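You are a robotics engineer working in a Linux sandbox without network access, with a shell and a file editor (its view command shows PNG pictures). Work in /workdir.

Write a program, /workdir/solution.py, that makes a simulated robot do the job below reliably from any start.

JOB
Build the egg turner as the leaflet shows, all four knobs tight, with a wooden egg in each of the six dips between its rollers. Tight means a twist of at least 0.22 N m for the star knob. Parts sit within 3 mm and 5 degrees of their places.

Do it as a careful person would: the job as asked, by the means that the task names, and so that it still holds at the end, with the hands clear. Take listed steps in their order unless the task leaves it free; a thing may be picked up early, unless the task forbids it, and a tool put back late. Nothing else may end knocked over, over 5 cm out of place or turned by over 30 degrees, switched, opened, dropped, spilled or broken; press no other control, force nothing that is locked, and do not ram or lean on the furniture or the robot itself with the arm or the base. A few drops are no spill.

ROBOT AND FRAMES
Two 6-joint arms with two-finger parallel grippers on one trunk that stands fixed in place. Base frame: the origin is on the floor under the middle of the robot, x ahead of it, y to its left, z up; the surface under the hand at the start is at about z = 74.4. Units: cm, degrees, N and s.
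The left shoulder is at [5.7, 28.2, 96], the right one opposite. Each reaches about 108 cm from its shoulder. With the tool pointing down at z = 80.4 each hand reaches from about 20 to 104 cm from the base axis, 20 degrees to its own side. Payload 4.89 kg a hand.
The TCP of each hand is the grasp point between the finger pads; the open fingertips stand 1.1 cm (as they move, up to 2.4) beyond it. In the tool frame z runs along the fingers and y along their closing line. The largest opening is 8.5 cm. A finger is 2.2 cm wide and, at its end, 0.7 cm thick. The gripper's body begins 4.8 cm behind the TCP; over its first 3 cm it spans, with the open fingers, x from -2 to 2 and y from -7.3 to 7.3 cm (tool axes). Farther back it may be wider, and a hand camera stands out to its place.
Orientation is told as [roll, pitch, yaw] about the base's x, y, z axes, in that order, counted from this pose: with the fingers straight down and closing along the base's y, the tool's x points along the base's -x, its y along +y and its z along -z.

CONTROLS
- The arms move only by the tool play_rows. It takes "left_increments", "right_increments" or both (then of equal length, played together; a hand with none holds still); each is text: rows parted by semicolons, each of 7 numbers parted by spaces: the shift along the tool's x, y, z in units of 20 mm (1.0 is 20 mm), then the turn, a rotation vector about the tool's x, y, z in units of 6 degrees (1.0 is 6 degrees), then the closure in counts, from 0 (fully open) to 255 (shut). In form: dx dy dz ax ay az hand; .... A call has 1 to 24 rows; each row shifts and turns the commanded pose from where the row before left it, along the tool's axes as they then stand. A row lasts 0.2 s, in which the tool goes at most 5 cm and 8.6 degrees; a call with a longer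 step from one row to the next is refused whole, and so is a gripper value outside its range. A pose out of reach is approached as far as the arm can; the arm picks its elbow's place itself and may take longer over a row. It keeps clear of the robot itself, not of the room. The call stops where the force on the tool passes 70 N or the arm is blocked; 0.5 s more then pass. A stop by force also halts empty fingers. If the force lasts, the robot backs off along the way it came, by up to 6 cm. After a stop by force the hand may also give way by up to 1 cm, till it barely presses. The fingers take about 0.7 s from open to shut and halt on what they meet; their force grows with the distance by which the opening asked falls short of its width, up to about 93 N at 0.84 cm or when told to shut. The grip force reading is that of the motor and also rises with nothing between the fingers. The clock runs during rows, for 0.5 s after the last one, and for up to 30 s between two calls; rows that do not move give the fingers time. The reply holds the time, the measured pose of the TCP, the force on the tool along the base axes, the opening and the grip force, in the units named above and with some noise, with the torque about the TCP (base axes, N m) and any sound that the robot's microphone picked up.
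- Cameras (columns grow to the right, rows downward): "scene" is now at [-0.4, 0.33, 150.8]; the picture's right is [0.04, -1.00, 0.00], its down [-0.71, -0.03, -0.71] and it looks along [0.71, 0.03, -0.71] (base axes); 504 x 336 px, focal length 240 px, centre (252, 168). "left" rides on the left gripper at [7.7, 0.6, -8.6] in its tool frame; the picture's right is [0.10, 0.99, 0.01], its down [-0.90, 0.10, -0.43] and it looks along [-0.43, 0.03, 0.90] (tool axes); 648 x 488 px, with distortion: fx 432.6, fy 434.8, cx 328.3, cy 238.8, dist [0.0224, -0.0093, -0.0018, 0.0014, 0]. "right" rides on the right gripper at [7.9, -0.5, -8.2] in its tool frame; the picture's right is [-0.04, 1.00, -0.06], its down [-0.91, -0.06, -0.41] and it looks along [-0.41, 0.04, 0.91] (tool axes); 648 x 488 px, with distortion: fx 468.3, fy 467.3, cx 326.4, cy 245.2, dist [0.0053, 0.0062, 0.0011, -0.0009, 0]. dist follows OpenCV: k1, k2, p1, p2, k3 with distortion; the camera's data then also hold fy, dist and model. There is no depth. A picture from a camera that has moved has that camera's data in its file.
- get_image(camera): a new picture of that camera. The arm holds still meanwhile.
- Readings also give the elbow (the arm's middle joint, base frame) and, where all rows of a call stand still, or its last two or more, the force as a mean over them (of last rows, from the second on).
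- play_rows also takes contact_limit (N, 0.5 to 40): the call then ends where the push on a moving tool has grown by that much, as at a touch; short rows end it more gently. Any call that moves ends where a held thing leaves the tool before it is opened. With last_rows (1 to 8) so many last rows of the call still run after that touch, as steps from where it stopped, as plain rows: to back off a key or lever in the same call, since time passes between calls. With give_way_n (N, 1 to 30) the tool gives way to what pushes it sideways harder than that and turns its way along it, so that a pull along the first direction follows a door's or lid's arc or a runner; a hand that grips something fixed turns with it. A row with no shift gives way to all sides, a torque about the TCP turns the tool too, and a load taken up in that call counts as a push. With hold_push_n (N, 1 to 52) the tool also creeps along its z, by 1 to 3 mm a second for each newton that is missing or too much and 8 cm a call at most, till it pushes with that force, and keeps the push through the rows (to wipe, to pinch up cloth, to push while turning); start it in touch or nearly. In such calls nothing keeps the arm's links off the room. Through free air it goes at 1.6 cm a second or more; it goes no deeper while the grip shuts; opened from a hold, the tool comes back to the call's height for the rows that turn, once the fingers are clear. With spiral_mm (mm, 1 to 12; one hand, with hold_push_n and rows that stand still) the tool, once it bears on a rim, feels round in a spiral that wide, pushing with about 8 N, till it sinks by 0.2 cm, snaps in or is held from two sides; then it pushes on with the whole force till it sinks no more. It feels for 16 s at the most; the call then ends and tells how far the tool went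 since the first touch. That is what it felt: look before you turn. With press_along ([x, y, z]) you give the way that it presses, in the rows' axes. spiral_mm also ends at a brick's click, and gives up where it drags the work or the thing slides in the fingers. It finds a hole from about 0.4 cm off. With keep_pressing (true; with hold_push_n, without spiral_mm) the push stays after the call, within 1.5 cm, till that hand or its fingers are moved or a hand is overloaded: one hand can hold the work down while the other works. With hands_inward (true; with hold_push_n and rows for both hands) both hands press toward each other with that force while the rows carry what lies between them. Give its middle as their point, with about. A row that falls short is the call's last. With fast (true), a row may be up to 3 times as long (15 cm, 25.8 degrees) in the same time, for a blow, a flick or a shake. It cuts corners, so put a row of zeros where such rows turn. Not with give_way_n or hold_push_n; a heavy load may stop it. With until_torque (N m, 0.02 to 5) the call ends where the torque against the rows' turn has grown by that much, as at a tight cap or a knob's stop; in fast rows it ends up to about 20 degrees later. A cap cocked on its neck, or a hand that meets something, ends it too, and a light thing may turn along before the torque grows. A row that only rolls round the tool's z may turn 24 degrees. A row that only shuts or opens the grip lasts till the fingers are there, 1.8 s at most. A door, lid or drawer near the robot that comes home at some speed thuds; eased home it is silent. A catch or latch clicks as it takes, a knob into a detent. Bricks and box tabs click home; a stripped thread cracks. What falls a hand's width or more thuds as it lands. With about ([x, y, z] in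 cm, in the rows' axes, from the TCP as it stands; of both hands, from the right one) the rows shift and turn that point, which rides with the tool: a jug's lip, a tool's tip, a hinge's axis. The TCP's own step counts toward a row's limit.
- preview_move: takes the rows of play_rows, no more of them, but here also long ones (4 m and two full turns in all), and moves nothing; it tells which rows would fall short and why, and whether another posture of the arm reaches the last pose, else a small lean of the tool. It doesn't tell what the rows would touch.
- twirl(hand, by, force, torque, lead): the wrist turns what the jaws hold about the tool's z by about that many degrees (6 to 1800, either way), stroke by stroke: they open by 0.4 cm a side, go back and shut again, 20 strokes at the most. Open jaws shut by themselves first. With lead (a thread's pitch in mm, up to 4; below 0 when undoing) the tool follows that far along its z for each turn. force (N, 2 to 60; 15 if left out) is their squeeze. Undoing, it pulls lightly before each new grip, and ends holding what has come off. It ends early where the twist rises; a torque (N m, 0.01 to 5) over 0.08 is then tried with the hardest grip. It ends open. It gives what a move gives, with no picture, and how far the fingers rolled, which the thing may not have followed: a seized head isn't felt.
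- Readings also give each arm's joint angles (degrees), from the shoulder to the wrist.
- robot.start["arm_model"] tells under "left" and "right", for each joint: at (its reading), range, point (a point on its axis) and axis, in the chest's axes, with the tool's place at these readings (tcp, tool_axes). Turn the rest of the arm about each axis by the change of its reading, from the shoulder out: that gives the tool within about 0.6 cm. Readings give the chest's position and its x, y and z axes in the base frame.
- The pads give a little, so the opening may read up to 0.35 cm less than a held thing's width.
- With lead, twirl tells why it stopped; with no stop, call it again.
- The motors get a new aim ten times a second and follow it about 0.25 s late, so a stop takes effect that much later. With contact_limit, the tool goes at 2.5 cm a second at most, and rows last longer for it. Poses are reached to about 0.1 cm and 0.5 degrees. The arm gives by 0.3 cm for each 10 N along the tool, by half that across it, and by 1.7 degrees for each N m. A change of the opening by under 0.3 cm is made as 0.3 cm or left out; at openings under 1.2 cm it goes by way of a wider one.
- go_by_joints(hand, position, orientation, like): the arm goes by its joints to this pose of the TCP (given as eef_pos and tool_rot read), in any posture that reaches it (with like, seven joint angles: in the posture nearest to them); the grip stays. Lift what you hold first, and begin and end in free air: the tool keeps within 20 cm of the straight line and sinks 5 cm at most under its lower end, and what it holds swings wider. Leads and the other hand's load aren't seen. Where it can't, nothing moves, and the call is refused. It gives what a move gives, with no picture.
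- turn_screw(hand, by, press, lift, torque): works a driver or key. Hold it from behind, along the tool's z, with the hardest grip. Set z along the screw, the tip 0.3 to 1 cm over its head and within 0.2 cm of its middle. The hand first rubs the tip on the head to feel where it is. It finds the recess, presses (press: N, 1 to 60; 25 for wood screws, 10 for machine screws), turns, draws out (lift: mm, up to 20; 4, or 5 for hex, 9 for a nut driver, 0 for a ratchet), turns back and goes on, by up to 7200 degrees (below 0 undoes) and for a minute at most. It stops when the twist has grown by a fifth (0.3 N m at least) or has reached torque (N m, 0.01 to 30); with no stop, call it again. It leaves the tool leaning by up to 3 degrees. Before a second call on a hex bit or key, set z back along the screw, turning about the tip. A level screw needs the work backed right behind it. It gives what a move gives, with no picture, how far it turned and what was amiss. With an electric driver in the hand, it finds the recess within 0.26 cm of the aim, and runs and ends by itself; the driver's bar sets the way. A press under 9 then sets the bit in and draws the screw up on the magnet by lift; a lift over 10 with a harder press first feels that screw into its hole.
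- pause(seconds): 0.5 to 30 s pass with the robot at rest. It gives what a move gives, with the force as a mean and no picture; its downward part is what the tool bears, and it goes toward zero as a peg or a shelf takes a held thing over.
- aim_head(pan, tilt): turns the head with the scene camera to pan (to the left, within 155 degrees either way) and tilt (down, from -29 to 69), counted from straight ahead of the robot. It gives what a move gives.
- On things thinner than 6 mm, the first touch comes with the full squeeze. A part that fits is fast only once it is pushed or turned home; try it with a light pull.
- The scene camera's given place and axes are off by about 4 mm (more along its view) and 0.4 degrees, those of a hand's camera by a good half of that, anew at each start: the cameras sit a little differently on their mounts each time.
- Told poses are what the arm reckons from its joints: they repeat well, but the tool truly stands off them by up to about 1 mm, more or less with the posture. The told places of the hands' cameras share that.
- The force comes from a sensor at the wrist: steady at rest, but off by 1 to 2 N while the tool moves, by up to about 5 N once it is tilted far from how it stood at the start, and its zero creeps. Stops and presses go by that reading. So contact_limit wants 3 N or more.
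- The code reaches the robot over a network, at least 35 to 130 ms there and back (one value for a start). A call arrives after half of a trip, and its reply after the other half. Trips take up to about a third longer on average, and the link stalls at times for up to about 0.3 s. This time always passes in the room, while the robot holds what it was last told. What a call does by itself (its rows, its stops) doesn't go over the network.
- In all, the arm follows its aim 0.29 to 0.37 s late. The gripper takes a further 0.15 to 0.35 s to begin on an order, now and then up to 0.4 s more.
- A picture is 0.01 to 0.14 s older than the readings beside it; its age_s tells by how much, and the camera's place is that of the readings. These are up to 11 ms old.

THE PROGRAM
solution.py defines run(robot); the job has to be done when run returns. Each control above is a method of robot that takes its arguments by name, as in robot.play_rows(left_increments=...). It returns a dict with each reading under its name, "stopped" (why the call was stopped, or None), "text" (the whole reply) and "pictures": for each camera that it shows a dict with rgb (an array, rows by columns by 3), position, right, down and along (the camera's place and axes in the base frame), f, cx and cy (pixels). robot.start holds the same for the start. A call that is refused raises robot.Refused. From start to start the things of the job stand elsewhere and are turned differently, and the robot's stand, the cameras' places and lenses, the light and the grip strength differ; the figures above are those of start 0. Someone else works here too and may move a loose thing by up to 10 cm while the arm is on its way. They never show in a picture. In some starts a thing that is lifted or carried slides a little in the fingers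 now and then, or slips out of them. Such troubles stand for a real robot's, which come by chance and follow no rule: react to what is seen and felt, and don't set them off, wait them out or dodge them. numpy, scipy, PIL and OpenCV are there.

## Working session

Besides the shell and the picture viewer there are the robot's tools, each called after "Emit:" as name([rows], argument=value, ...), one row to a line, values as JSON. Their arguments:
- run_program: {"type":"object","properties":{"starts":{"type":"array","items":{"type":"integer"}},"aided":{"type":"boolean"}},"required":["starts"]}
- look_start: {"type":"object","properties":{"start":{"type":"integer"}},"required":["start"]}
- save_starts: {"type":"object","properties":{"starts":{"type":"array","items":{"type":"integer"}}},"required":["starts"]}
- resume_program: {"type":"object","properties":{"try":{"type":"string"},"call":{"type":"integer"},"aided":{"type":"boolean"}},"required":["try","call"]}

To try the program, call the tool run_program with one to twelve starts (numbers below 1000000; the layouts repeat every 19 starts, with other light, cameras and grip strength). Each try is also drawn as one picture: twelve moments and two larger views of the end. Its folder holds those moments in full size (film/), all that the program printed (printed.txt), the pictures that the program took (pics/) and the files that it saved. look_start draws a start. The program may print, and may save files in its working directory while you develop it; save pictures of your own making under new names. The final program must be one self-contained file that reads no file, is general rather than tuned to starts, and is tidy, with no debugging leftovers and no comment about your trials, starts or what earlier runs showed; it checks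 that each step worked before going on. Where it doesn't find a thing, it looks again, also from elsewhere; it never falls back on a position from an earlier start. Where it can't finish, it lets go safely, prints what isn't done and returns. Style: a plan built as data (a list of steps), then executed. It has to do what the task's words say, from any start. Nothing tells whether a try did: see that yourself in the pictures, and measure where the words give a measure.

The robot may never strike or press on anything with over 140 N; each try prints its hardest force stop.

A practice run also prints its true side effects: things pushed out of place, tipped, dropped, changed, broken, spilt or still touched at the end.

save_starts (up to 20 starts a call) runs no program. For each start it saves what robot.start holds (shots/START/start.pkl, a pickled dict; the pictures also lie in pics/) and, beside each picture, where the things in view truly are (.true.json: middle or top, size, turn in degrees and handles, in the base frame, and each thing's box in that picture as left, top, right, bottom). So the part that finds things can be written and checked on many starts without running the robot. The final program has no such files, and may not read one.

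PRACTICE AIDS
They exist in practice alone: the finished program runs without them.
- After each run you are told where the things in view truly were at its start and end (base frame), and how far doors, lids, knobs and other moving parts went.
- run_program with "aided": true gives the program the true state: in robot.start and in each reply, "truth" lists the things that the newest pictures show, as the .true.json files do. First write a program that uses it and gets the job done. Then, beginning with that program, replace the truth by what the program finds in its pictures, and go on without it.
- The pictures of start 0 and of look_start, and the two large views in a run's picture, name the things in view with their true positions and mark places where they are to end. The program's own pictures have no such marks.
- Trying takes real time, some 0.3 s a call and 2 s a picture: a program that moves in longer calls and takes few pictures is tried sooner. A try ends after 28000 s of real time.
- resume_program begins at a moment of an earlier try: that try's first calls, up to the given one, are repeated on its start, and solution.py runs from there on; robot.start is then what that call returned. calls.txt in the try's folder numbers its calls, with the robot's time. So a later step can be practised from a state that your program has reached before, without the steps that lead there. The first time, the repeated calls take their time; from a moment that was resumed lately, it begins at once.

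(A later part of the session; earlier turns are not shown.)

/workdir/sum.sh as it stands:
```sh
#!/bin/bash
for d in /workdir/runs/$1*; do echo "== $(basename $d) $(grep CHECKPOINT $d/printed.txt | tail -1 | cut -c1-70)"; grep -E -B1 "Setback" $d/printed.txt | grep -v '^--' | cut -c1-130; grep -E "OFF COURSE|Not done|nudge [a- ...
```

Emit:
run_program(starts=[172,173,174,175,176,178,180,181,182,184,185,186], aided=true)

```text
start 172: the program ran to its end; ended at 2000 s after 1200 calls; force stops 0; side effects: none; picture: runs/042_start172/film.png
truly, at the start (base frame, cm): turner base board middle [87.7, 3.0, 77.5], turned -97.0 degrees; notched rail middle [85.4, 61.1, 75.7], turned 9.0 degrees; blue keeper strip middle [88.9, 38.1, 74.5], turned -17.0 degrees; notched rail middle [80.5, 51.0, 75.7], turned 20.0 degrees; blue keeper strip middle [85.4, 32.0, 74.5], turned -21.0 degrees; red push bar middle [82.1, 25.6, 75.5], turned -16.0 degrees; beech roller middle [85.5, -18.2, 76.6], turned -96.0 degrees; beech roller middle [84.9, -24.2, 76.6], turned -96.0 degrees; beech roller middle [84.2, -30.2, 76.6], turned -96.0 degrees; beech roller middle [83.6, -36.2, 76.6], turned -96.0 degrees; white wooden egg middle [67.6, 21.5, 76.4], turned 87.0 degrees; white wooden egg middle [67.2, 15.7, 76.4], turned 63.0 degrees; white wooden egg middle [66.9, 9.8, 76.4], turned 87.0 degrees; white wooden egg middle [66.6, 3.9, 76.4], turned -93.0 degrees; white wooden egg middle [66.2, -1.9, 76.4], turned 67.0 degrees; white wooden egg middle [65.9, -7.8, 76.4], turned -70.0 degrees
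truly, at the end (base frame, cm): turner base board middle [83.6, 3.7, 77.5], turned -96.0 degrees; notched rail middle [90.1, 3.0, 77.4], turned -96.0 degrees; blue keeper strip middle [74.5, 4.7, 79.6], turned -96.0 degrees; notched rail middle [74.5, 4.6, 77.4], turned -96.0 degrees; blue keeper strip middle [90.1, 3.0, 79.6], turned -96.0 degrees; red push bar middle [92.5, 2.7, 81.4], turned -96.0 degrees; beech roller middle [82.5, -5.1, 78.4], turned -96.0 degrees; beech roller middle [83.1, 0.8, 78.4], turned -96.0 degrees; beech roller middle [84.3, 12.5, 78.4], turned -96.0 degrees; beech roller middle [83.7, 6.6, 78.4], turned -96.0 degrees; white wooden egg middle [80.0, 10.0, 80.1], turned -95.0 degrees; white wooden egg middle [79.4, 4.1, 80.1], turned -95.0 degrees; white wooden egg middle [78.8, -1.7, 80.1], turned -98.0 degrees; white wooden egg middle [85.9, 3.5, 80.2], turned -95.0 degrees; white wooden egg middle [85.3, -2.4, 80.1], turned -96.0 degrees; white wooden egg middle [86.5, 9.3, 80.1], turned -96.0 degrees

start 173: the program ran to its end; ended at 1994 s after 1327 calls; force stops 0; side effects: none; picture: runs/042_start173/film.png
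truly, at the start (base frame, cm): turner base board middle [86.2, 7.9, 77.9], turned 97.0 degrees; notched rail middle [78.5, 57.3, 75.9], turned -2.0 degrees; blue keeper strip middle [86.7, 42.5, 74.6], turned 7.0 degrees; notched rail middle [77.8, 47.0, 75.9], turned 9.0 degrees; blue keeper strip middle [76.5, 34.7, 74.6], turned 5.0 degrees; red push bar middle [84.0, 29.3, 75.7], turned 8.0 degrees; beech roller middle [89.9, -17.9, 76.9], turned -74.0 degrees; beech roller middle [91.7, -24.4, 76.9], turned -75.0 degrees; beech roller middle [93.5, -30.8, 76.9], turned -74.0 degrees; beech roller middle [95.3, -37.3, 76.9], turned -74.0 degrees; white wooden egg middle [68.5, -18.2, 76.0], turned -77.0 degrees; white wooden egg middle [67.9, 15.9, 76.6], turned -100.0 degrees; white wooden egg middle [67.4, 9.3, 76.6], turned -74.0 degrees; white wooden egg middle [67.4, 2.9, 76.6], turned 91.0 degrees; white wooden egg middle [67.5, -3.6, 76.6], turned 91.0 degrees; white wooden egg middle [67.6, -10.1, 76.6], turned -66.0 degrees
truly, at the end (base frame, cm): turner base board middle [85.7, 8.0, 77.9], turned 98.0 degrees; notched rail middle [95.8, 9.4, 77.8], turned -82.0 degrees; blue keeper strip middle [83.8, 43.1, 74.6], turned 8.0 degrees; notched rail middle [78.5, 6.9, 77.8], turned -82.0 degrees; blue keeper strip middle [78.6, 7.1, 80.2], turned -82.0 degrees; red push bar middle [84.0, 29.3, 75.7], turned 8.0 degrees; beech roller middle [84.6, 17.6, 78.9], turned 98.0 degrees; beech roller middle [85.5, 11.1, 78.9], turned 98.0 degrees; beech roller middle [87.3, -1.6, 78.9], turned 98.0 degrees; beech roller middle [86.5, 4.8, 78.9], turned 98.0 degrees; white wooden egg middle [68.5, -18.2, 76.0], turned -77.0 degrees; white wooden egg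 middle [67.9, 15.9, 76.6], turned -100.0 degrees; white wooden egg middle [67.4, 9.3, 76.6], turned -74.0 degrees; white wooden egg middle [67.4, 2.9, 76.6], turned 91.0 degrees; white wooden egg middle [67.5, -3.6, 76.6], turned 91.0 degrees; white wooden egg middle [67.6, -10.1, 76.6], turned -66.0 degrees

start 174: the program ran to its end; ended at 2823 s after 1651 calls; force stops 0; side effects: none; picture: runs/042_start174/film.png
truly, at the start (base frame, cm): turner base board middle [85.2, 6.9, 77.6], turned 97.0 degrees; notched rail middle [90.6, 48.6, 75.5], turned 174.0 degrees; blue keeper strip middle [84.1, 40.4, 74.2], turned 6.0 degrees; notched rail middle [83.8, 58.9, 75.5], turned 179.0 degrees; blue keeper strip middle [80.1, 35.8, 74.2], turned 7.0 degrees; red push bar middle [85.0, 27.3, 75.3], turned 5.0 degrees; beech roller middle [89.1, -17.9, 76.6], turned -102.0 degrees; beech roller middle [87.7, -24.7, 76.6], turned -102.0 degrees; beech roller middle [86.3, -31.4, 76.6], turned -102.0 degrees; beech roller middle [84.9, -38.2, 76.6], turned -102.0 degrees; white wooden egg middle [65.5, 26.2, 76.3], turned -64.0 degrees; white wooden egg middle [65.8, 19.4, 76.3], turned 86.0 degrees; white wooden egg middle [66.1, 12.7, 76.3], turned -96.0 degrees; white wooden egg middle [66.3, 6.1, 76.3], turned 107.0 degrees; white wooden egg middle [66.6, -0.6, 76.3], turned -84.0 degrees; white wooden egg middle [66.2, -7.4, 76.3], turned 112.0 degrees
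truly, at the end (base frame, cm): turner base board middle [84.3, 7.2, 77.6], turned 97.0 degrees; notched rail middle [76.9, 6.3, 77.5], turned 97.0 degrees; blue keeper strip middle [94.8, 8.4, 80.0], turned -83.0 degrees; notched rail middle [94.8, 8.4, 77.5], turned 97.0 degrees; blue keeper strip middle [77.0, 6.4, 80.0], turned -83.0 degrees; red push bar middle [74.3, 6.0, 82.1], turned 97.0 degrees; beech roller middle [85.9, -2.8, 78.6], turned 97.0 degrees; beech roller middle [85.0, 3.8, 78.6], turned 97.0 degrees; beech roller middle [84.2, 10.5, 78.6], turned 97.0 degrees; beech roller middle [83.4, 17.3, 78.6], turned 97.0 degrees; white wooden egg middle [81.1, 13.6, 80.5], turned 97.0 degrees; white wooden egg middle [89.3, 7.7, 80.6], turned 97.0 degrees; white wooden egg middle [90.0, 1.1, 80.6], turned 97.0 degrees; white wooden egg middle [88.4, 14.4, 80.4], turned 95.0 degrees; white wooden egg middle [82.6, 0.2, 80.6], turned 97.0 degrees; white wooden egg middle [81.8, 6.9, 80.6], turned 96.0 degrees

start 175: the program ran to its end; ended at 2427 s after 1412 calls; force stops 0; side effects: none; picture: runs/042_start175/film.png
truly, at the start (base frame, cm): turner base board middle [86.7, 13.0, 77.5], turned -88.0 degrees; notched rail middle [80.4, 59.2, 75.6], turned -13.0 degrees; blue keeper strip middle [76.3, 45.1, 74.3], turned 8.0 degrees; notched rail middle [78.4, 49.6, 75.6], turned 10.0 degrees; blue keeper strip middle [74.5, 37.3, 74.3], turned 13.0 degrees; red push bar middle [83.4, 32.9, 75.3], turned 0.0 degrees; beech roller middle [89.9, -13.8, 76.5], turned -81.0 degrees; beech roller middle [90.9, -20.4, 76.5], turned -81.0 degrees; beech roller middle [92.0, -27.0, 76.5], turned -81.0 degrees; beech roller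 middle [93.0, -33.6, 76.5], turned -81.0 degrees; white wooden egg middle [66.4, 28.0, 76.3], turned -88.0 degrees; white wooden egg middle [66.8, 21.6, 76.3], turned 82.0 degrees; white wooden egg middle [67.2, 15.1, 76.3], turned 94.0 degrees; white wooden egg middle [67.6, 8.7, 76.3], turned 84.0 degrees; white wooden egg middle [67.2, 2.2, 76.3], turned 87.0 degrees; white wooden egg middle [68.4, -4.2, 76.3], turned 100.0 degrees
truly, at the end (base frame, cm): turner base board middle [83.8, 13.0, 77.5], turned -88.0 degrees; notched rail middle [73.6, 12.7, 77.4], turned -88.0 degrees; blue keeper strip middle [91.0, 13.3, 79.9], turned -88.0 degrees; notched rail middle [90.9, 13.3, 77.4], turned -88.0 degrees; blue keeper strip middle [73.7, 12.7, 79.9], turned -88.0 degrees; red push bar middle [93.5, 13.4, 81.9], turned -88.0 degrees; beech roller middle [83.9, 3.3, 78.6], turned -88.0 degrees; beech roller middle [83.7, 9.7, 78.6], turned -88.0 degrees; beech roller middle [83.2, 22.8, 78.6], turned -88.0 degrees; beech roller middle [83.5, 16.2, 78.6], turned -88.0 degrees; white wooden egg middle [86.1, 19.6, 80.3], turned -89.0 degrees; white wooden egg middle [78.8, 19.3, 80.2], turned -88.0 degrees; white wooden egg middle [86.4, 6.6, 80.4], turned -89.0 degrees; white wooden egg middle [86.4, 13.1, 80.4], turned -88.0 degrees; white wooden egg middle [79.2, 12.8, 80.4], turned -89.0 degrees; white wooden egg middle [79.3, 6.3, 80.4], turned -88.0 degrees

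start 176: the program ran to its end; ended at 2232 s after 1377 calls; force stops 0; side effects: none; picture: runs/042_start176/film.png
truly, at the start (base frame, cm): turner base board middle [88.2, 1.5, 78.6], turned -87.0 degrees; notched rail middle [86.0, 55.9, 76.7], turned -30.0 degrees; blue keeper strip middle [80.6, 34.5, 75.5], turned 8.0 degrees; notched rail middle [86.7, 40.4, 76.7], turned 5.0 degrees; blue keeper strip middle [75.6, 28.9, 75.5], turned 3.0 degrees; red push bar middle [88.0, 25.1, 76.5], turned -160.0 degrees; beech roller middle [93.1, -23.1, 77.7], turned -88.0 degrees; beech roller middle [93.3, -29.6, 77.7], turned -88.0 degrees; beech roller middle [93.5, -36.0, 77.7], turned -88.0 degrees; beech roller middle [93.7, -42.4, 77.7], turned -88.0 degrees; white wooden egg middle [68.5, 23.8, 76.9], turned -75.0 degrees; white wooden egg middle [68.9, 12.0, 77.5], turned 71.0 degrees; white wooden egg middle [69.0, 5.7, 77.5], turned 72.0 degrees; white wooden egg middle [69.2, -0.5, 77.5], turned 79.0 degrees; white wooden egg middle [69.2, -6.8, 77.5], turned 121.0 degrees; white wooden egg middle [69.4, -12.9, 77.5], turned 91.0 degrees
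truly, at the end (base frame, cm): turner base board middle [85.3, 1.6, 78.6], turned -87.0 degrees; notched rail middle [92.2, 2.0, 78.5], turned -87.0 degrees; blue keeper strip middle [75.6, 1.1, 80.9], turned -87.0 degrees; notched rail middle [75.5, 1.1, 78.5], turned -87.0 degrees; blue keeper strip middle [92.2, 2.0, 80.9], turned -87.0 degrees; red push bar middle [94.6, 2.2, 82.8], turned -87.0 degrees; beech roller middle [85.6, -7.8, 79.6], turned -87.0 degrees; beech roller middle [85.3, -1.6, 79.6], turned -87.0 degrees; beech roller middle [85.0, 4.8, 79.6], turned -87.0 degrees; beech roller middle [84.6, 11.0, 79.6], turned -87.0 degrees; white wooden egg middle [81.1, -4.9, 81.4], turned -88.0 degrees; white wooden egg middle [80.3, 7.6, 81.4], turned -88.0 degrees; white wooden egg middle [80.8, 1.4, 81.3], turned -92.0 degrees; white wooden egg middle [88.0, -4.5, 81.4], turned -85.0 degrees; white wooden egg middle [87.3, 8.0, 81.4], turned -88.0 degrees; white wooden egg middle [87.6, 1.7, 81.3], turned -86.0 degrees

start 178: the program ran to its end; ended at 2353 s after 1414 calls; force stops 0; side effects: none; picture: runs/042_start178/film.png
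truly, at the start (base frame, cm): turner base board middle [84.5, 3.0, 76.9], turned 87.0 degrees; notched rail middle [88.4, 52.5, 75.1], turned -39.0 degrees; blue keeper strip middle [77.0, 34.7, 73.9], turned 7.0 degrees; notched rail middle [79.2, 41.9, 75.1], turned -2.0 degrees; blue keeper strip middle [79.4, 28.3, 73.9], turned 6.0 degrees; red push bar middle [87.3, 24.0, 74.9], turned -2.0 degrees; beech roller middle [80.1, -20.3, 76.0], turned -84.0 degrees; beech roller middle [80.8, -26.3, 76.0], turned -84.0 degrees; beech roller middle [81.4, -32.4, 76.0], turned -84.0 degrees; beech roller middle [82.0, -38.4, 76.0], turned -84.0 degrees; white wooden egg middle [64.7, 20.1, 75.8], turned -92.0 degrees; white wooden egg middle [65.3, 14.2, 75.8], turned -101.0 degrees; white wooden egg middle [66.0, 8.3, 75.8], turned -77.0 degrees; white wooden egg middle [66.6, 2.5, 75.8], turned -61.0 degrees; white wooden egg middle [67.3, -3.4, 75.8], turned 109.0 degrees; white wooden egg middle [67.9, -9.2, 75.8], turned 96.0 degrees
truly, at the end (base frame, cm): turner base board middle [83.6, 3.2, 76.9], turned 87.0 degrees; notched rail middle [92.8, 2.7, 76.8], turned -93.0 degrees; blue keeper strip middle [77.0, 3.6, 79.0], turned -93.0 degrees; notched rail middle [76.9, 3.5, 76.8], turned -93.0 degrees; blue keeper strip middle [92.8, 2.7, 79.0], turned 87.0 degrees; red push bar middle [74.7, 3.7, 80.8], turned 87.0 degrees; beech roller middle [83.3, -5.7, 77.8], turned 87.0 degrees; beech roller middle [83.7, 0.2, 77.8], turned 87.0 degrees; beech roller middle [84.3, 12.1, 77.8], turned 87.0 degrees; beech roller middle [83.9, 6.1, 77.8], turned 87.0 degrees; white wooden egg middle [81.3, 3.3, 79.5], turned 87.0 degrees; white wooden egg middle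 [81.0, -2.6, 79.6], turned 89.0 degrees; white wooden egg middle [88.3, 8.9, 79.4], turned 88.0 degrees; white wooden egg middle [81.6, 9.2, 79.6], turned 88.0 degrees; white wooden egg middle [87.6, -2.9, 79.5], turned 83.0 degrees; white wooden egg middle [87.9, 2.9, 79.5], turned 90.0 degrees

start 180: the program ran to its end; ended at 2431 s after 1449 calls; force stops 0; side effects: none; picture: runs/042_start180/film.png
truly, at the start (base frame, cm): turner base board middle [88.1, 13.0, 77.1], turned -88.0 degrees; notched rail middle [85.0, 33.4, 75.2], turned -175.0 degrees; blue keeper strip middle [79.0, 41.9, 73.9], turned 6.0 degrees; notched rail middle [76.7, 48.0, 75.2], turned -2.0 degrees; blue keeper strip middle [73.0, 37.4, 73.9], turned 6.0 degrees; red push bar middle [86.1, 60.1, 75.0], turned 154.0 degrees; beech roller middle [85.2, -11.7, 76.1], turned -76.0 degrees; beech roller middle [86.7, -18.0, 76.1], turned -78.0 degrees; beech roller middle [88.2, -24.2, 76.1], turned -76.0 degrees; beech roller middle [89.8, -30.4, 76.1], turned -76.0 degrees; white wooden egg middle [66.3, 26.6, 75.9], turned -54.0 degrees; white wooden egg middle [67.2, 20.4, 75.9], turned 98.0 degrees; white wooden egg middle [68.1, 14.2, 75.9], turned -66.0 degrees; white wooden egg middle [69.0, 8.0, 75.9], turned 126.0 degrees; white wooden egg middle [69.9, 2.0, 75.9], turned 70.0 degrees; white wooden egg middle [70.8, -4.2, 75.9], turned 113.0 degrees
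truly, at the end (base frame, cm): turner base board middle [85.8, 12.9, 77.1], turned -88.0 degrees; notched rail middle [76.0, 12.5, 77.0], turned 92.0 degrees; blue keeper strip middle [92.8, 13.3, 79.3], turned -88.0 degrees; notched rail middle [92.8, 13.1, 77.0], turned -88.0 degrees; blue keeper strip middle [76.1, 12.6, 79.3], turned -88.0 degrees; red push bar middle [95.2, 13.3, 81.3], turned 92.0 degrees; beech roller middle [85.3, 22.3, 78.1], turned -88.0 degrees; beech roller middle [85.6, 16.0, 78.1], turned -88.0 degrees; beech roller middle [86.0, 3.6, 78.1], turned -88.0 degrees; beech roller middle [85.7, 9.8, 78.1], turned -88.0 degrees; white wooden egg middle [88.0, 19.2, 79.9], turned -88.0 degrees; white wooden egg middle [81.2, 19.0, 79.9], turned -87.0 degrees; white wooden egg middle [81.3, 12.8, 79.9], turned -86.0 degrees; white wooden egg middle [81.6, 6.6, 79.9], turned -88.0 degrees; white wooden egg middle [88.2, 13.0, 79.9], turned -112.0 degrees; white wooden egg middle [88.5, 6.8, 79.9], turned -89.0 degrees

start 181: the program ran to its end; ended at 2262 s after 1386 calls; force stops 0; side effects: none; picture: runs/042_start181/film.png
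truly, at the start (base frame, cm): turner base board middle [90.3, 5.1, 77.4], turned -88.0 degrees; notched rail middle [98.2, 48.3, 75.7], turned -4.0 degrees; blue keeper strip middle [83.5, 38.1, 74.5], turned 1.0 degrees; notched rail middle [87.7, 24.3, 75.7], turned 0.0 degrees; blue keeper strip middle [86.0, 31.7, 74.5], turned -6.0 degrees; red push bar middle [94.4, 43.7, 75.5], turned -2.0 degrees; beech roller middle [86.0, -15.8, 76.6], turned -82.0 degrees; beech roller middle [86.8, -21.7, 76.6], turned -82.0 degrees; beech roller middle [87.6, -27.6, 76.6], turned -82.0 degrees; beech roller middle [88.4, -33.5, 76.6], turned -82.0 degrees; white wooden egg middle [65.6, -25.0, 75.8], turned -5.0 degrees; white wooden egg middle [69.5, 13.8, 76.3], turned -55.0 degrees; white wooden egg middle [70.0, 8.0, 76.3], turned 66.0 degrees; white wooden egg middle [70.5, 2.2, 76.3], turned 117.0 degrees; white wooden egg middle [71.0, -3.5, 76.3], turned 95.0 degrees; white wooden egg middle [71.5, -9.3, 76.3], turned -97.0 degrees
truly, at the end (base frame, cm): turner base board middle [85.9, 5.1, 77.4], turned -89.0 degrees; notched rail middle [92.3, 5.2, 77.3], turned -89.0 degrees; blue keeper strip middle [92.3, 5.3, 79.5], turned -89.0 degrees; notched rail middle [76.8, 5.0, 77.3], turned -89.0 degrees; blue keeper strip middle [76.9, 5.1, 79.5], turned 91.0 degrees; red push bar middle [94.6, 5.3, 81.3], turned -89.0 degrees; beech roller middle [85.5, 13.8, 78.3], turned -89.0 degrees; beech roller middle [85.9, -3.5, 78.3], turned -89.0 degrees; beech roller middle [85.8, 2.2, 78.3], turned -89.0 degrees; beech roller middle [85.8, 8.0, 78.3], turned -89.0 degrees; white wooden egg middle [88.0, 11.0, 80.0], turned -89.0 degrees; white wooden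 egg middle [88.2, 5.2, 80.0], turned -88.0 degrees; white wooden egg middle [81.5, 10.9, 79.9], turned -89.0 degrees; white wooden egg middle [81.8, -0.7, 80.1], turned -89.0 degrees; white wooden egg middle [81.8, 5.1, 80.0], turned -90.0 degrees; white wooden egg middle [88.2, -0.6, 80.1], turned -90.0 degrees

start 182: the program ran to its end; ended at 2487 s after 1393 calls; force stops 0; side effects: none; picture: runs/042_start182/film.png
truly, at the start (base frame, cm): turner base board middle [85.9, 2.1, 76.8], turned -85.0 degrees; notched rail middle [85.8, 24.0, 75.0], turned 177.0 degrees; blue keeper strip middle [87.8, 33.7, 73.8], turned -8.0 degrees; notched rail middle [76.0, 44.7, 75.0], turned -12.0 degrees; blue keeper strip middle [78.7, 28.3, 73.8], turned -1.0 degrees; red push bar middle [85.6, 52.8, 74.8], turned -10.0 degrees; beech roller middle [87.3, -22.6, 75.9], turned -97.0 degrees; beech roller middle [86.5, -28.8, 75.9], turned -97.0 degrees; beech roller middle [85.8, -34.9, 75.9], turned -97.0 degrees; beech roller middle [85.1, -41.1, 75.9], turned -97.0 degrees; white wooden egg middle [67.0, 20.7, 75.7], turned -109.0 degrees; white wooden egg middle [67.4, 14.7, 75.7], turned -102.0 degrees; white wooden egg middle [67.9, 8.7, 75.7], turned -74.0 degrees; white wooden egg middle [68.3, 2.7, 75.7], turned 94.0 degrees; white wooden egg middle [68.8, -3.4, 75.7], turned -112.0 degrees; white wooden egg middle [69.3, -9.4, 75.7], turned -112.0 degrees
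truly, at the end (base frame, cm): turner base board middle [83.5, 1.9, 76.8], turned -85.0 degrees; notched rail middle [74.0, 1.0, 76.7], turned 95.0 degrees; blue keeper strip middle [90.2, 2.5, 79.0], turned -85.0 degrees; notched rail middle [90.2, 2.5, 76.7], turned -85.0 degrees; blue keeper strip middle [74.0, 1.0, 79.0], turned -85.0 degrees; red push bar middle [92.5, 2.7, 80.9], turned -85.0 degrees; beech roller middle [83.1, 4.8, 77.8], turned -85.0 degrees; beech roller middle [83.6, -1.1, 77.8], turned -85.0 degrees; beech roller middle [84.2, -7.2, 77.8], turned -85.0 degrees; beech roller middle [82.6, 10.9, 77.8], turned -85.0 degrees; white wooden egg middle [85.9, 2.1, 79.6], turned -84.0 degrees; white wooden egg middle [86.4, -4.0, 79.5], turned -85.0 degrees; white wooden egg middle [85.5, 8.1, 79.5], turned -85.0 degrees; white wooden egg middle [79.8, -4.6, 79.5], turned -84.0 degrees; white wooden egg middle [78.7, 7.5, 79.5], turned -84.0 degrees; white wooden egg middle [79.2, 1.5, 79.6], turned -85.0 degrees

start 184: the program ran to its end; ended at 2198 s after 1281 calls; force stops 0; side effects: none; picture: runs/042_start184/film.png
truly, at the start (base frame, cm): turner base board middle [89.3, 5.1, 77.3], turned -93.0 degrees; notched rail middle [88.7, 23.4, 75.6], turned 176.0 degrees; blue keeper strip middle [85.0, 35.1, 74.4], turned 0.0 degrees; notched rail middle [86.0, 39.7, 75.6], turned 2.0 degrees; blue keeper strip middle [87.6, 29.2, 74.4], turned -9.0 degrees; red push bar middle [106.5, 44.9, 75.4], turned 3.0 degrees; beech roller middle [91.2, -19.2, 75.9], turned -87.0 degrees; beech roller middle [91.5, -29.6, 76.5], turned -88.0 degrees; beech roller middle [91.7, -35.7, 76.5], turned -88.0 degrees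; beech roller middle [91.9, -41.7, 76.5], turned -88.0 degrees; white wooden egg middle [70.9, 26.4, 75.7], turned 18.0 degrees; white wooden egg middle [67.9, 13.2, 76.2], turned -58.0 degrees; white wooden egg middle [68.2, 7.2, 76.2], turned 124.0 degrees; white wooden egg middle [68.7, 1.4, 76.2], turned 94.0 degrees; white wooden egg middle [69.2, -4.4, 76.2], turned -64.0 degrees; white wooden egg middle [69.6, -10.3, 76.2], turned -98.0 degrees
truly, at the end (base frame, cm): turner base board middle [85.4, 5.2, 77.3], turned -93.0 degrees; notched rail middle [91.9, 5.0, 77.2], turned 87.0 degrees; blue keeper strip middle [91.8, 4.9, 79.5], turned -93.0 degrees; notched rail middle [76.2, 5.7, 77.2], turned -93.0 degrees; blue keeper strip middle [76.3, 5.8, 79.5], turned -93.0 degrees; red push bar middle [94.2, 4.8, 81.3], turned -93.0 degrees; beech roller middle [84.8, -3.6, 78.3], turned -93.0 degrees; beech roller middle [85.0, 2.3, 78.3], turned -93.0 degrees; beech roller middle [85.6, 14.1, 78.3], turned -93.0 degrees; beech roller middle [85.3, 8.2, 78.3], turned -93.0 degrees; white wooden egg middle [88.0, 11.0, 80.0], turned -94.0 degrees; white wooden egg middle [80.9, -0.4, 79.9], turned -95.0 degrees; white wooden egg middle [81.2, 5.5, 80.0], turned -94.0 degrees; white wooden egg middle [81.5, 11.4, 80.0], turned -93.0 degrees; white wooden egg middle [87.6, 5.2, 80.0], turned -93.0 degrees; white wooden egg middle [87.3, -0.7, 80.0], turned -91.0 degrees

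start 185: the program ran to its end; ended at 2581 s after 1503 calls; force stops 0; side effects: none; picture: runs/042_start185/film.png
truly, at the start (base frame, cm): turner base board middle [81.2, 3.6, 76.7], turned 98.0 degrees; notched rail middle [70.6, 44.7, 74.9], turned 28.0 degrees; blue keeper strip middle [70.6, 37.3, 73.7], turned 15.0 degrees; notched rail middle [70.5, 57.2, 74.9], turned -8.0 degrees; blue keeper strip middle [79.0, 31.4, 73.7], turned 13.0 degrees; red push bar middle [87.3, 28.9, 74.7], turned 7.0 degrees; beech roller middle [90.3, -20.8, 75.8], turned -83.0 degrees; beech roller middle [91.1, -26.6, 75.8], turned -83.0 degrees; beech roller middle [91.8, -32.5, 75.8], turned -83.0 degrees; beech roller middle [92.6, -38.4, 75.8], turned -83.0 degrees; white wooden egg middle [62.3, 19.2, 75.6], turned 96.0 degrees; white wooden egg middle [62.9, 13.5, 75.6], turned -86.0 degrees; white wooden egg middle [63.5, 7.7, 75.6], turned 96.0 degrees; white wooden egg middle [64.1, 2.0, 75.6], turned 96.0 degrees; white wooden egg middle [64.7, -3.7, 75.6], turned -83.0 degrees; white wooden egg middle [65.3, -9.4, 75.6], turned 100.0 degrees
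truly, at the end (base frame, cm): turner base board middle [79.0, 3.6, 76.7], turned 98.0 degrees; notched rail middle [72.7, 2.7, 76.6], turned -82.0 degrees; blue keeper strip middle [72.7, 2.6, 78.7], turned -82.0 degrees; notched rail middle [88.0, 4.8, 76.6], turned -82.0 degrees; blue keeper strip middle [88.0, 4.8, 78.7], turned -82.0 degrees; red push bar middle [70.4, 2.5, 80.5], turned 98.0 degrees; beech roller middle [78.1, 12.2, 77.6], turned 98.0 degrees; beech roller middle [79.7, 0.7, 77.6], turned 98.0 degrees; beech roller middle [80.3, -5.0, 77.6], turned 98.0 degrees; beech roller middle [78.9, 6.4, 77.6], turned 98.0 degrees; white wooden egg middle [82.5, 9.8, 79.1], turned 97.0 degrees; white wooden egg middle [76.1, 9.0, 79.2], turned 100.0 degrees; white wooden egg middle [83.9, -1.6, 79.2], turned 97.0 degrees; white wooden egg middle [83.2, 4.1, 79.2], turned 100.0 degrees; white wooden egg middle [77.6, -2.5, 79.2], turned 97.0 degrees; white wooden egg middle [76.9, 3.3, 79.3], turned 99.0 degrees

start 186: the program ran to its end; ended at 2657 s after 1635 calls; force stops 0; side effects: none; picture: runs/042_start186/film.png
truly, at the start (base frame, cm): turner base board middle [94.1, 5.1, 77.4], turned -85.0 degrees; notched rail middle [93.1, 48.2, 75.6], turned -16.0 degrees; blue keeper strip middle [79.4, 41.6, 74.3], turned -13.0 degrees; notched rail middle [82.8, 58.3, 75.6], turned 175.0 degrees; blue keeper strip middle [89.4, 33.2, 74.3], turned -9.0 degrees; red push bar middle [90.4, 24.5, 75.4], turned 1.0 degrees; beech roller middle [93.6, -20.2, 76.5], turned -86.0 degrees; beech roller middle [94.0, -26.4, 76.5], turned -86.0 degrees; beech roller middle [94.4, -32.5, 76.5], turned -86.0 degrees; beech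 roller middle [94.8, -38.7, 76.5], turned -86.0 degrees; white wooden egg middle [70.7, 24.2, 76.3], turned 120.0 degrees; white wooden egg middle [71.9, 18.4, 76.3], turned 96.0 degrees; white wooden egg middle [73.2, 12.5, 76.3], turned 82.0 degrees; white wooden egg middle [74.5, 6.7, 76.3], turned 102.0 degrees; white wooden egg middle [75.8, 0.9, 76.3], turned 82.0 degrees; white wooden egg middle [71.9, -27.0, 75.7], turned -30.0 degrees
truly, at the end (base frame, cm): turner base board middle [90.6, 4.4, 77.4], turned -87.0 degrees; notched rail middle [97.3, 4.7, 77.3], turned -87.0 degrees; blue keeper strip middle [97.3, 4.8, 79.5], turned -87.0 degrees; notched rail middle [81.3, 3.9, 77.3], turned 93.0 degrees; blue keeper strip middle [81.3, 3.8, 79.5], turned -87.0 degrees; red push bar middle [99.6, 4.9, 81.4], turned 93.0 degrees; beech roller middle [90.8, -4.7, 78.3], turned -87.0 degrees; beech roller middle [90.6, 1.3, 78.3], turned -87.0 degrees; beech roller middle [90.3, 7.3, 78.3], turned -87.0 degrees; beech roller middle [89.9, 13.4, 78.3], turned -87.0 degrees; white wooden egg middle [92.7, 10.5, 80.0], turned -82.0 degrees; white wooden egg middle [86.1, 10.2, 80.0], turned -82.0 degrees; white wooden egg middle [86.6, -1.9, 80.1], turned -86.0 degrees; white wooden egg middle [86.3, 4.1, 80.1], turned -88.0 degrees; white wooden egg middle [93.2, -1.5, 80.1], turned -87.0 degrees; white wooden egg middle [93.1, 4.4, 80.1], turned -88.0 degrees
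```

```bash
cd /workdir; ./sum.sh 042 | cut -c1-140; grep -h " skew " runs/042_start180/printed.txt runs/042_start186/printed.txt runs/042_start176/printed.txt | cut -c1-110
```

```text
== 042_start172 c1199 v145 == CHECKPOINT stand_down  clock 1996.00 05:10
The egg turner is built and loaded.
== 042_start173 c1321 v285 == CHECKPOINT stand_down  clock 1975.40 04:18
c407 v81 pull 0.60 0.42 0.52
Setback: the strip does not go into its seat.
c559 v115 pull 0.60 0.17 0.53
Setback: the strip does not go into its seat.
c711 v149 pull 0.60 -0.13 0.56
Setback: the strip does not go into its seat.
c863 v183 pull 0.60 -0.22 0.57
Setback: the strip does not go into its seat.
c1015 v217 pull 0.60 0.11 0.53
Setback: the strip does not go into its seat.
c1168 v251 pull 0.60 -0.21 0.56
Setback: the strip does not go into its seat.
c1320 v285 pull 0.60 0.29 0.50
Setback: the strip does not go into its seat.
c147 v31 nudge roller [9.30 -1.40 4.70 90] [-0.21 -0.01 -0.00] left 0.10
c288 v58 nudge roller [-9.30 -1.40 4.70 90] [0.17 -0.03 -0.01] right 0.60
Not done: two keeper strips over the studs.
Not done: four star knobs, tight.
Not done: the push bar in the posts, handle up.
Not done: an egg in each dip.
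Not done: the eggs straight along the rollers.
== 042_start174 c1650 v191 == CHECKPOINT stand_down  clock 2819.10 05:41
c406 v81 pull 0.60 -0.44 0.52
Setback: the strip does not go into its seat.
c210 v43 nudge roller [-3.10 -1.40 4.70 90] [-0.19 0.01 -0.00] left 0.37
c289 v58 nudge roller [9.30 -1.40 4.70 90] [-0.15 -0.05 0.00] left 0.21
c408 v81 OFF COURSE left <0.08 0.04 -0.43 | -1.06 0.31 0.15> [55.19 [9.46 11.69 -0.81 -3.90]]
c682 v110 nudge roller [-9.30 -1.40 4.70 90] [-0.17 -0.00 0.01] right 0.37
c1208 v131 nudge roller [3.10 -1.40 4.70 90] [-0.15 0.01 0.01] left 0.29
The egg turner is built and loaded.
== 042_start175 c1411 v164 == CHECKPOINT stand_down  clock 2422.30 05:11
c505 v75 follow knob 0.00 45 <0.00 0.00 0.00 | 0.00 0.00 0.00>
Setback: the knob is no longer where it was.
c147 v31 nudge roller [-9.30 -1.40 4.70 90] [-0.16 0.04 0.00] left 0.00
c766 v104 OFF COURSE right <0.04 0.40 0.09 | 0.31 -0.14 0.26> [32.01 [-44.44 -0.45 46.00 90.63]]
The egg turner is built and loaded.
== 042_start176 c1376 v152 == CHECKPOINT stand_down  clock 2228.30 05:02
c333 v67 nudge roller [9.30 -1.40 4.70 90] [0.18 -0.03 0.00] right 0.53
The egg turner is built and loaded.
== 042_start178 c1413 v152 == CHECKPOINT stand_down  clock 2349.30 05:01
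c257 v51 nudge roller [-9.30 -1.40 4.70 90] [-0.20 0.04 -0.00] right 0.65
The egg turner is built and loaded.
== 042_start180 c1448 v188 == CHECKPOINT stand_down  clock 2427.20 04:58
c105 v24 in hand 0.93 57 <-0.05 0.01 0.01 | -0.00 0.00 0.00>
Setback: the rail slipped out of the fingers.
c365 v77    seat knob [-13.50 6.90] True 0.98 45 <0.15 -0.31 0.85 | 0.00 0.00 149.98>
Setback: a part is not in its seat.
c1222 v135 REPLY play_rows stopped in row 10 (left hand): the held thing left the tool; the commanded pose is now the measured one
Setback: the egg slipped out of the fingers.
The egg turner is built and loaded.
== 042_start181 c1385 v168 == CHECKPOINT stand_down  clock 2258.50 05:09
c243 v51 follow strip 0.00 141 <-0.00 0.00 0.00 | 0.00 0.00 -0.00>
Setback: the strip is no longer where it was.
c670 v94 OFF COURSE left <-0.03 0.16 -0.03 | 0.03 -0.16 -1.31> [65.26 [-8.84 0.00 0.00 -55.27]]
c1127 v116 nudge roller [-9.30 -1.40 4.70 90] [0.15 0.02 0.03] left 0.65
The egg turner is built and loaded.
== 042_start182 c1392 v177 == CHECKPOINT stand_down  clock 2483.40 05:23
c160 v33 REPLY play_rows stopped in row 5 (right hand): the held thing left the tool; the commanded pose is now the measured one [
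Setback: the roller slipped out of the fingers.
c311 v67 REPLY play_rows stopped in row 4 (left hand): the held thing left the tool; the commanded pose is now the measured one []
Setback: the strip slipped out of the fingers.
The egg turner is built and loaded.
== 042_start184 c1280 v145 == CHECKPOINT stand_down  clock 2194.40 05:15
The egg turner is built and loaded.
== 042_start185 c1502 v166 == CHECKPOINT stand_down  clock 2577.20 05:37
c703 v84 follow knob 0.00 47 <0.00 0.00 0.00 | 0.00 0.00 -0.00>
Setback: the knob is no longer where it was.
c501 v72 OFF COURSE left <-0.00 -0.01 0.07 | -0.01 0.03 -1.34> [72.34 [-9.40 4.56 3.90 40.49]]
The egg turner is built and loaded.
== 042_start186 c1634 v186 == CHECKPOINT stand_down  clock 2653.10 05:25
c1428 v140 follow egg 0.30 34 <0.29 0.01 0.01 | -0.02 0.01 -0.58>
Setback: the egg is no longer where it was.
c551 v69 OFF COURSE left <-0.02 0.01 0.06 | -0.27 -0.24 -1.38> [79.23 [-4.13 9.72 -7.07 -35.68]]
c1027 v90 OFF COURSE right <0.01 -0.03 0.02 | -0.57 0.09 -1.46> [79.90 [17.21 25.43 -16.48 -30.82]]
c1112 v103 nudge roller [-9.30 -1.40 4.70 90] [0.18 0.03 -0.02] left 0.53
c1128 v106 nudge roller [-3.10 -1.40 4.70 90] [0.28 -0.04 -0.02] left 0.71
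c1143 v109 nudge roller [9.30 -1.40 4.70 90] [0.19 -0.08 -0.02] right 0.73
c1303 v115 nudge roller [-9.30 -1.40 4.70 90] [0.16 0.04 -0.03] left 0.56
c1349 v124 nudge roller [3.10 -1.40 4.70 90] [0.15 -0.04 -0.02] left 0.83
The egg turner is built and loaded.
c1433 v183 skew [-6.20 2.32] left -0.11 <-0.52 0.00 2.54 | 0.00 -6.00 0.00> 0.70
c1436 v184 skew [-6.20 -4.68] left 0.69 <-0.52 0.00 2.54 | 0.00 -6.00 0.00> 0.59
c1439 v185 skew [0 2.32] left 0.08 <-0.52 0.00 2.54 | 0.00 -6.00 0.00> 0.76
c1442 v186 skew [0 -4.68] left 1.05 <-0.52 0.00 2.54 | 0.00 -6.00 0.00> 0.80
c1445 v187 skew [6.20 2.32] left -1.06 <-0.52 0.00 2.54 | 0.00 -6.00 0.00> 0.79
c1448 v188 skew [6.20 -4.68] left -0.16 <-0.52 0.00 2.54 | 0.00 -6.00 0.00> 0.94
c1598 v179 skew [-6.20 2.32] left -5.04 <-0.51 0.00 2.55 | 0.00 -6.00 0.00> 0.85
c1608 v180 skew [-6.20 2.32] left -2.04 <-0.51 0.00 2.55 | 0.00 -6.00 0.00> 0.89
c1611 v181 skew [-6.20 -4.68] left -3.50 <-0.51 0.00 2.55 | 0.00 -6.00 0.00> 1.27
c1621 v182 skew [-6.20 -4.68] left -0.03 <-0.51 0.00 2.55 | 0.00 -6.00 0.00> 0.88
c1624 v183 skew [0 2.32] left -1.05 <-0.80 0.00 2.63 | 0.00 -12.00 0.00> 0.99
c1627 v184 skew [0 -4.68] left -1.25 <-0.51 0.00 2.55 | 0.00 -6.00 0.00> 0.89
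c1631 v185 skew [6.20 2.32] right 0.12 <-0.80 0.00 2.63 | 0.00 -12.00 0.00> 1.19
c1634 v186 skew [6.20 -4.68] right 1.10 <-0.51 0.00 2.55 | 0.00 -6.00 0.00> 1.23
c1320 v143 skew [-6.20 2.32] left -0.21 <-0.52 0.00 2.54 | 0.00 -6.00 0.00> 1.18
c1323 v144 skew [-6.20 -4.68] left -1.34 <-0.52 0.00 2.54 | 0.00 -6.00 0.00> 0.62
c1326 v145 skew [0 2.32] left 2.74 <-0.52 0.00 2.54 | 0.00 -6.00 0.00> 1.33
c1336 v146 skew [0 2.32] left 0.79 <-0.52 0.00 2.54 | 0.00 -6.00 0.00> 1.32
c1339 v147 skew [0 -4.68] left -3.78 <-0.52 0.00 2.54 | 0.00 -6.00 0.00> 0.73
c1349 v148 skew [0 -4.68] left -3.98 <-0.52 0.00 2.54 | 0.00 -6.00 0.00> 0.96
c1359 v149 skew [0 -4.68] left -3.39 <-0.52 0.00 2.54 | 0.00 -6.00 0.00> 0.98
c1369 v150 skew [0 -4.68] left -2.71 <-0.52 0.00 2.54 | 0.00 -6.00 0.00> 0.87
c1373 v151 skew [6.20 2.32] right 1.69 <-0.25 0.00 2.44 | 0.00 0.00 0.00> 1.32
c1376 v152 skew [6.20 -4.68] right -0.54 <-0.52 0.00 2.54 | 0.00 -6.00 0.00> 0.79
```

View /workdir/runs/042_start173/film.png

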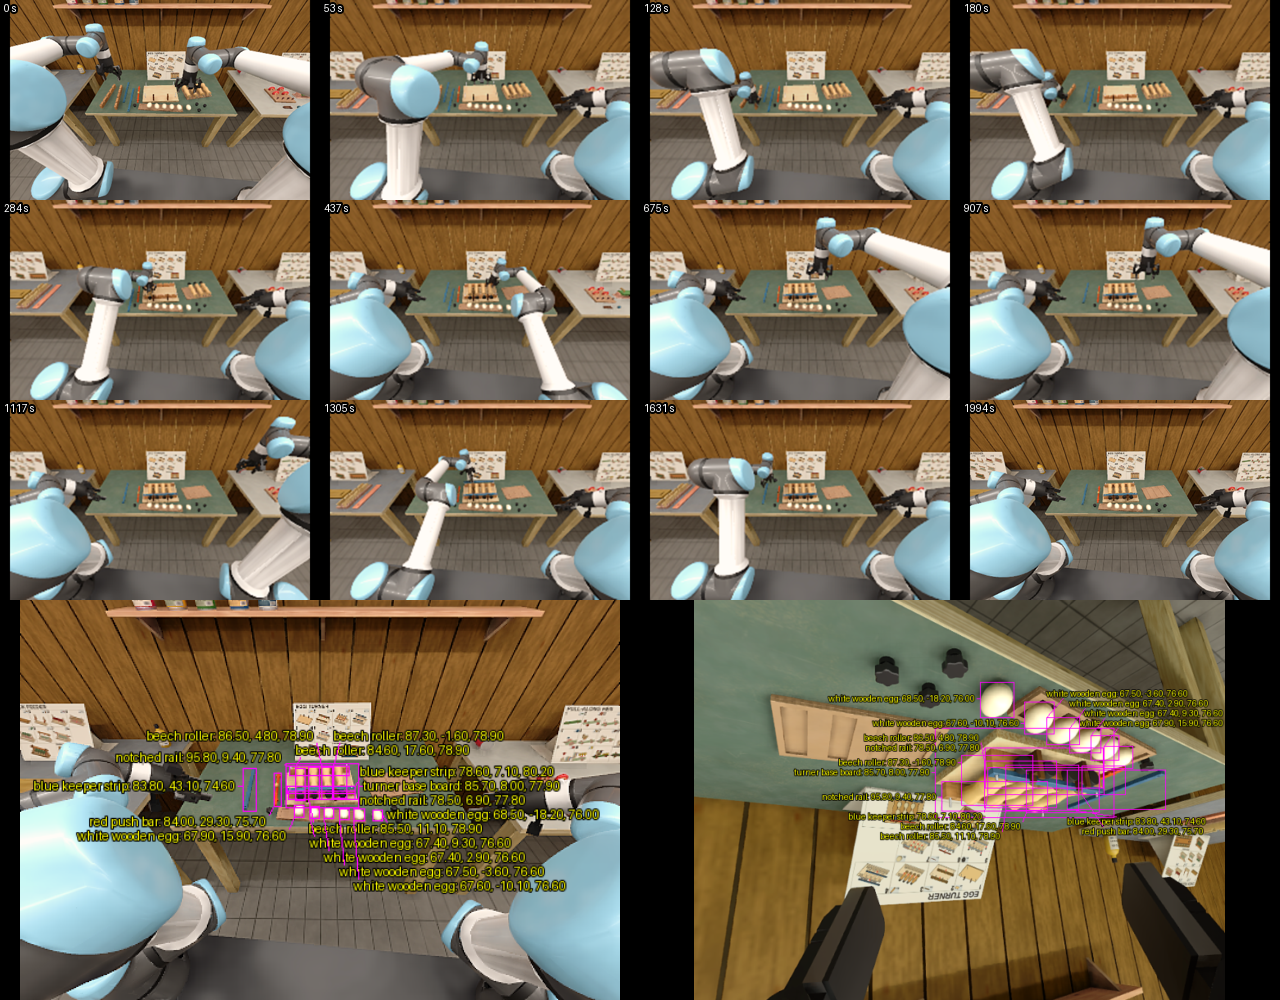

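```bash
cd /workdir && grep -n -A32 "hold strip" runs/042_start173/printed.txt | awk 'NR>16 && NR<78' | cut -c1-130; grep "hold strip" runs/042_start173/printed.txt runs/042_start174/printed.txt runs/040_start15[45]/printed.txt runs/038_start11[67]/printed.txt | cut -c6-140;  grep -E "lowered" runs/042_start173/printed.txt | awk '{printf "%s ",$5}'
```

```text
110-c288 v58 == CHECKPOINT nudge roller clock 491.50 03:55
111-c288 v58 nudge roller [-9.30 -1.40 4.70 90] [0.17 -0.03 -0.01] right 0.60
112-c294 v60 board 0.81 0.69 115 <0.05 0.01 0.00 | 0.00 0.00 -0.08>
113-c297 v60 width 3.76 3.80
114-c304 v61 board 0.90 0.88 335 <-0.01 0.01 0.00 | 0.00 0.00 0.05>
115-c304 v61    seat roller [9.30 -1.40] True 0.90 127 <-0.02 0.00 -0.02 | -0.00 -0.18 0.51>
116-c304 v61    seat roller [3.10 -1.40] True 0.94 128 <-0.08 0.09 -0.01 | 0.00 -0.24 0.04>
117-c304 v61    seat roller [-3.10 -1.40] True 0.96 128 <-0.12 0.07 -0.01 | 0.00 -0.40 -0.17>
118-c304 v61    seat roller [-9.30 -1.40] True 0.92 127 <-0.06 -0.02 -0.01 | -0.00 0.03 -0.09>
119-c304 v61 == CHECKPOINT mount strip clock 516.20 03:55
120:c304 v61 hold strip [0 -9.70 5.40 0] left <-6.96 0.00 2.78 | 0.00 -12.00 0.00> 1.18 None
121-c308 v62 follow strip 0.99 137 <0.03 -0.02 0.00 | 0.00 0.00 -0.01>
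122-c311 v63 follow strip 1.00 125 <0.00 0.01 0.00 | 0.00 0.00 0.02>
123-c315 v63 width 1.89 1.88
124-c317 v63 pull 0.60 0.72 0.51
125-c321 v64 in hand 0.96 105 <0.00 0.00 -0.15 | 0.00 -0.04 -0.00>
126-c323 v65 in hand 0.78 53 <-0.17 -0.04 -0.01 | 0.00 0.00 0.00>
127-c323 v65 board 0.91 0.91 8 <-0.01 -0.00 0.00 | 0.00 0.00 0.01>
128-c326 v66 in hand 0.95 57 <-0.01 -0.05 0.30 | 0.00 0.00 0.00>
129-c329 v66 lowered True 1.70
130-c330 v66 lowered True 1.69
131-c332 v66 pull 0.60 -0.16 0.57
132-c336 v67 in hand 0.91 109 <-0.06 0.05 -0.33 | 0.00 -0.40 -0.00>
133-c338 v68 in hand 0.94 58 <-0.02 0.01 0.00 | 0.00 0.00 -0.00>
134-c338 v68 board 0.86 0.44 24 <-0.01 -0.00 0.00 | 0.00 0.00 0.02>
135-c341 v69 in hand 0.96 57 <-0.00 0.01 0.00 | 0.00 0.00 0.00>
136-c344 v69 lowered True 1.68
137-c345 v69 lowered True 1.71
138-c347 v69 pull 0.60 0.36 0.52
139-c351 v70 in hand 0.94 109 <-0.06 0.06 -0.36 | 0.00 0.07 0.00>
140-c353 v71 in hand 0.97 56 <0.00 -0.02 0.00 | 0.00 0.00 0.00>
141-c353 v71 board 0.78 0.18 45 <-0.01 -0.01 0.00 | 0.00 0.00 0.02>
142-c356 v72 in hand 0.96 56 <0.01 -0.01 0.00 | 0.00 0.00 0.00>
143-c359 v72 lowered True 1.72
144-c360 v72 lowered True 1.69
145-c362 v72 pull 0.60 0.64 0.53
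146-c366 v73 in hand 0.94 109 <-0.06 0.06 -0.38 | 0.00 -0.08 0.00>
147-c368 v74 in hand 0.98 57 <-0.02 0.02 0.00 | 0.00 0.00 0.00>
148-c368 v74 board 0.77 0.16 43 <-0.01 -0.00 0.00 | 0.00 0.00 0.01>
149-c371 v75 in hand 0.97 56 <0.01 -0.03 -0.00 | 0.00 0.00 0.00>
150-c374 v75 lowered True 1.70
151-c375 v75 lowered True 1.70
152-c377 v75 pull 0.60 -0.03 0.54
--
179:c457 v95 hold strip [0 -9.70 5.40 0] left <-6.96 0.00 2.78 | 0.00 -12.00 0.00> 1.21 None
180-c460 v96 follow strip 0.99 137 <0.00 -0.01 0.00 | 0.00 0.00 0.03>
181-c463 v97 follow strip 1.00 126 <0.00 0.02 0.00 | 0.00 0.00 -0.01>
182-c467 v97 width 1.89 1.88
183-c469 v97 pull 0.60 0.42 0.52
184-c473 v98 in hand 0.95 108 <0.03 -0.02 -0.05 | -0.00 0.09 -0.00>
185-c475 v99 in hand 0.97 58 <-0.24 -0.07 0.49 | -0.00 0.00 -0.00>
186-c475 v99 board 0.78 0.17 41 <-0.00 -0.00 0.00 | 0.00 0.00 0.01>
187-c478 v100 in hand 0.97 59 <0.02 0.02 -0.01 | -0.00 0.00 -0.00>
188-c481 v100 lowered True 1.64
189-c482 v100 lowered True 1.64
190-c484 v100 pull 0.60 0.68 0.57
191-c488 v101 in hand 0.93 108 <-0.06 0.05 -0.37 | -0.00 -0.29 -0.00>
192-c490 v102 in hand 0.97 57 <0.00 -0.03 -0.00 | -0.00 0.00 -0.00>
193-c490 v102 board 0.79 0.20 46 <-0.01 0.00 0.00 | 0.00 0.00 0.01>
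194-c493 v103 in hand 0.94 58 <-0.00 -0.02 -0.01 | -0.00 0.00 -0.00>
195-c496 v103 lowered True 1.68
042_start173/printed.txt:c257 v52 hold strip [0 6.90 5.40 0] left <-13.61 0.00 2.62 | 0.00 0.00 0.00> 1.53 None
042_start173/printed.txt:c304 v61 hold strip [0 -9.70 5.40 0] left <-6.96 0.00 2.78 | 0.00 -12.00 0.00> 1.18 None
042_start173/printed.txt:c457 v95 hold strip [0 -9.70 5.40 0] left <-6.96 0.00 2.78 | 0.00 -12.00 0.00> 1.21 None
042_start173/printed.txt:c609 v129 hold strip [0 -9.70 5.40 0] left <-6.96 0.00 2.78 | 0.00 -12.00 0.00> 1.23 None
042_start173/printed.txt:c761 v163 hold strip [0 -9.70 5.40 0] left <-6.96 0.00 2.78 | 0.00 -12.00 0.00> 1.24 None
042_start173/printed.txt:c913 v197 hold strip [0 -9.70 5.40 0] left <-6.96 0.00 2.78 | 0.00 -12.00 0.00> 1.23 None
042_start173/printed.txt:c1066 v231 hold strip [0 -9.70 5.40 0] left <-6.96 0.00 2.78 | 0.00 -12.00 0.00> 1.24 None
042_start173/printed.txt:c1218 v265 hold strip [0 -9.70 5.40 0] left <-6.96 0.00 2.78 | 0.00 -12.00 0.00> 1.23 None
042_start174/printed.txt:c258 v52 hold strip [0 6.90 5.40 0] left <-14.05 0.00 2.63 | 0.00 0.00 0.00> 1.62 None
042_start174/printed.txt:c304 v61 hold strip [0 -9.70 5.40 0] left <-7.16 0.00 2.78 | 0.00 -12.00 0.00> 1.11 None
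042_start174/printed.txt:c457 v95 hold strip [0 -9.70 5.40 0] left <-7.16 0.00 2.78 | 0.00 -12.00 0.00> 1.16 None
040_start154/printed.txt:c255 v52 hold strip [0 6.90 5.40 0] left <-13.63 0.00 2.62 | 0.00 0.00 0.00> 1.52 None
040_start154/printed.txt:c286 v58 hold strip [0 -9.70 5.40 0] left <-13.63 0.00 2.62 | 0.00 0.00 0.00> 1.89 None
040_start155/printed.txt:c241 v49 hold strip [0 6.90 5.40 0] left <-14.07 0.00 2.63 | 0.00 0.00 0.00> 1.60 None
040_start155/printed.txt:c272 v55 hold strip [0 -9.70 5.40 0] left <-7.17 0.00 2.78 | 0.00 -12.00 0.00> 1.11 None
038_start116/printed.txt:c258 v52 hold strip [0 6.90 5.40 0] left <-13.61 0.00 2.62 | 0.00 0.00 0.00> 1.53 None
038_start116/printed.txt:c289 v58 hold strip [0 -9.70 5.40 0] left <-6.96 0.00 2.78 | 0.00 -12.00 0.00> 1.15 None
038_start117/printed.txt:c292 v58 hold strip [0 6.90 5.40 0] left <-14.06 0.00 2.63 | 0.00 0.00 0.00> 1.63 None
038_start117/printed.txt:c323 v64 hold strip [0 -9.70 5.40 0] left <-7.17 0.00 2.78 | 0.00 -12.00 0.00> 1.15 None
-0.01 0.00 0.05 0.02 0.04 -0.03 0.01 1.70 1.69 1.68 1.71 1.72 1.69 1.70 1.70 1.71 1.70 1.69 1.69 1.64 1.64 1.68 1.65 1.63 1.48 1.63 1.63 1.69 1.65 1.63 1.66 1.62 1.62 1.60 1.62 1.64 1.63 1.64 1.64 1.64 1.63 1.57 1.60 1.61 1.61 1.62 1.62 1.67 1.65 1.66 1.65 1.67 1.66 1.67 1.65 1.52 1.51 1.54 1.51 1.55 1.51 1.54 1.58 1.53 1.53 1.54 1.54 1.59 1.59 1.62 1.62 1.63 1.66 1.63 1.65 1.61 1.60 1.61 1.62 1.61 1.64 1.62 1.65 1.64 1.62 1.66 1.63 1.64 1.67 1.65 1.67 
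```

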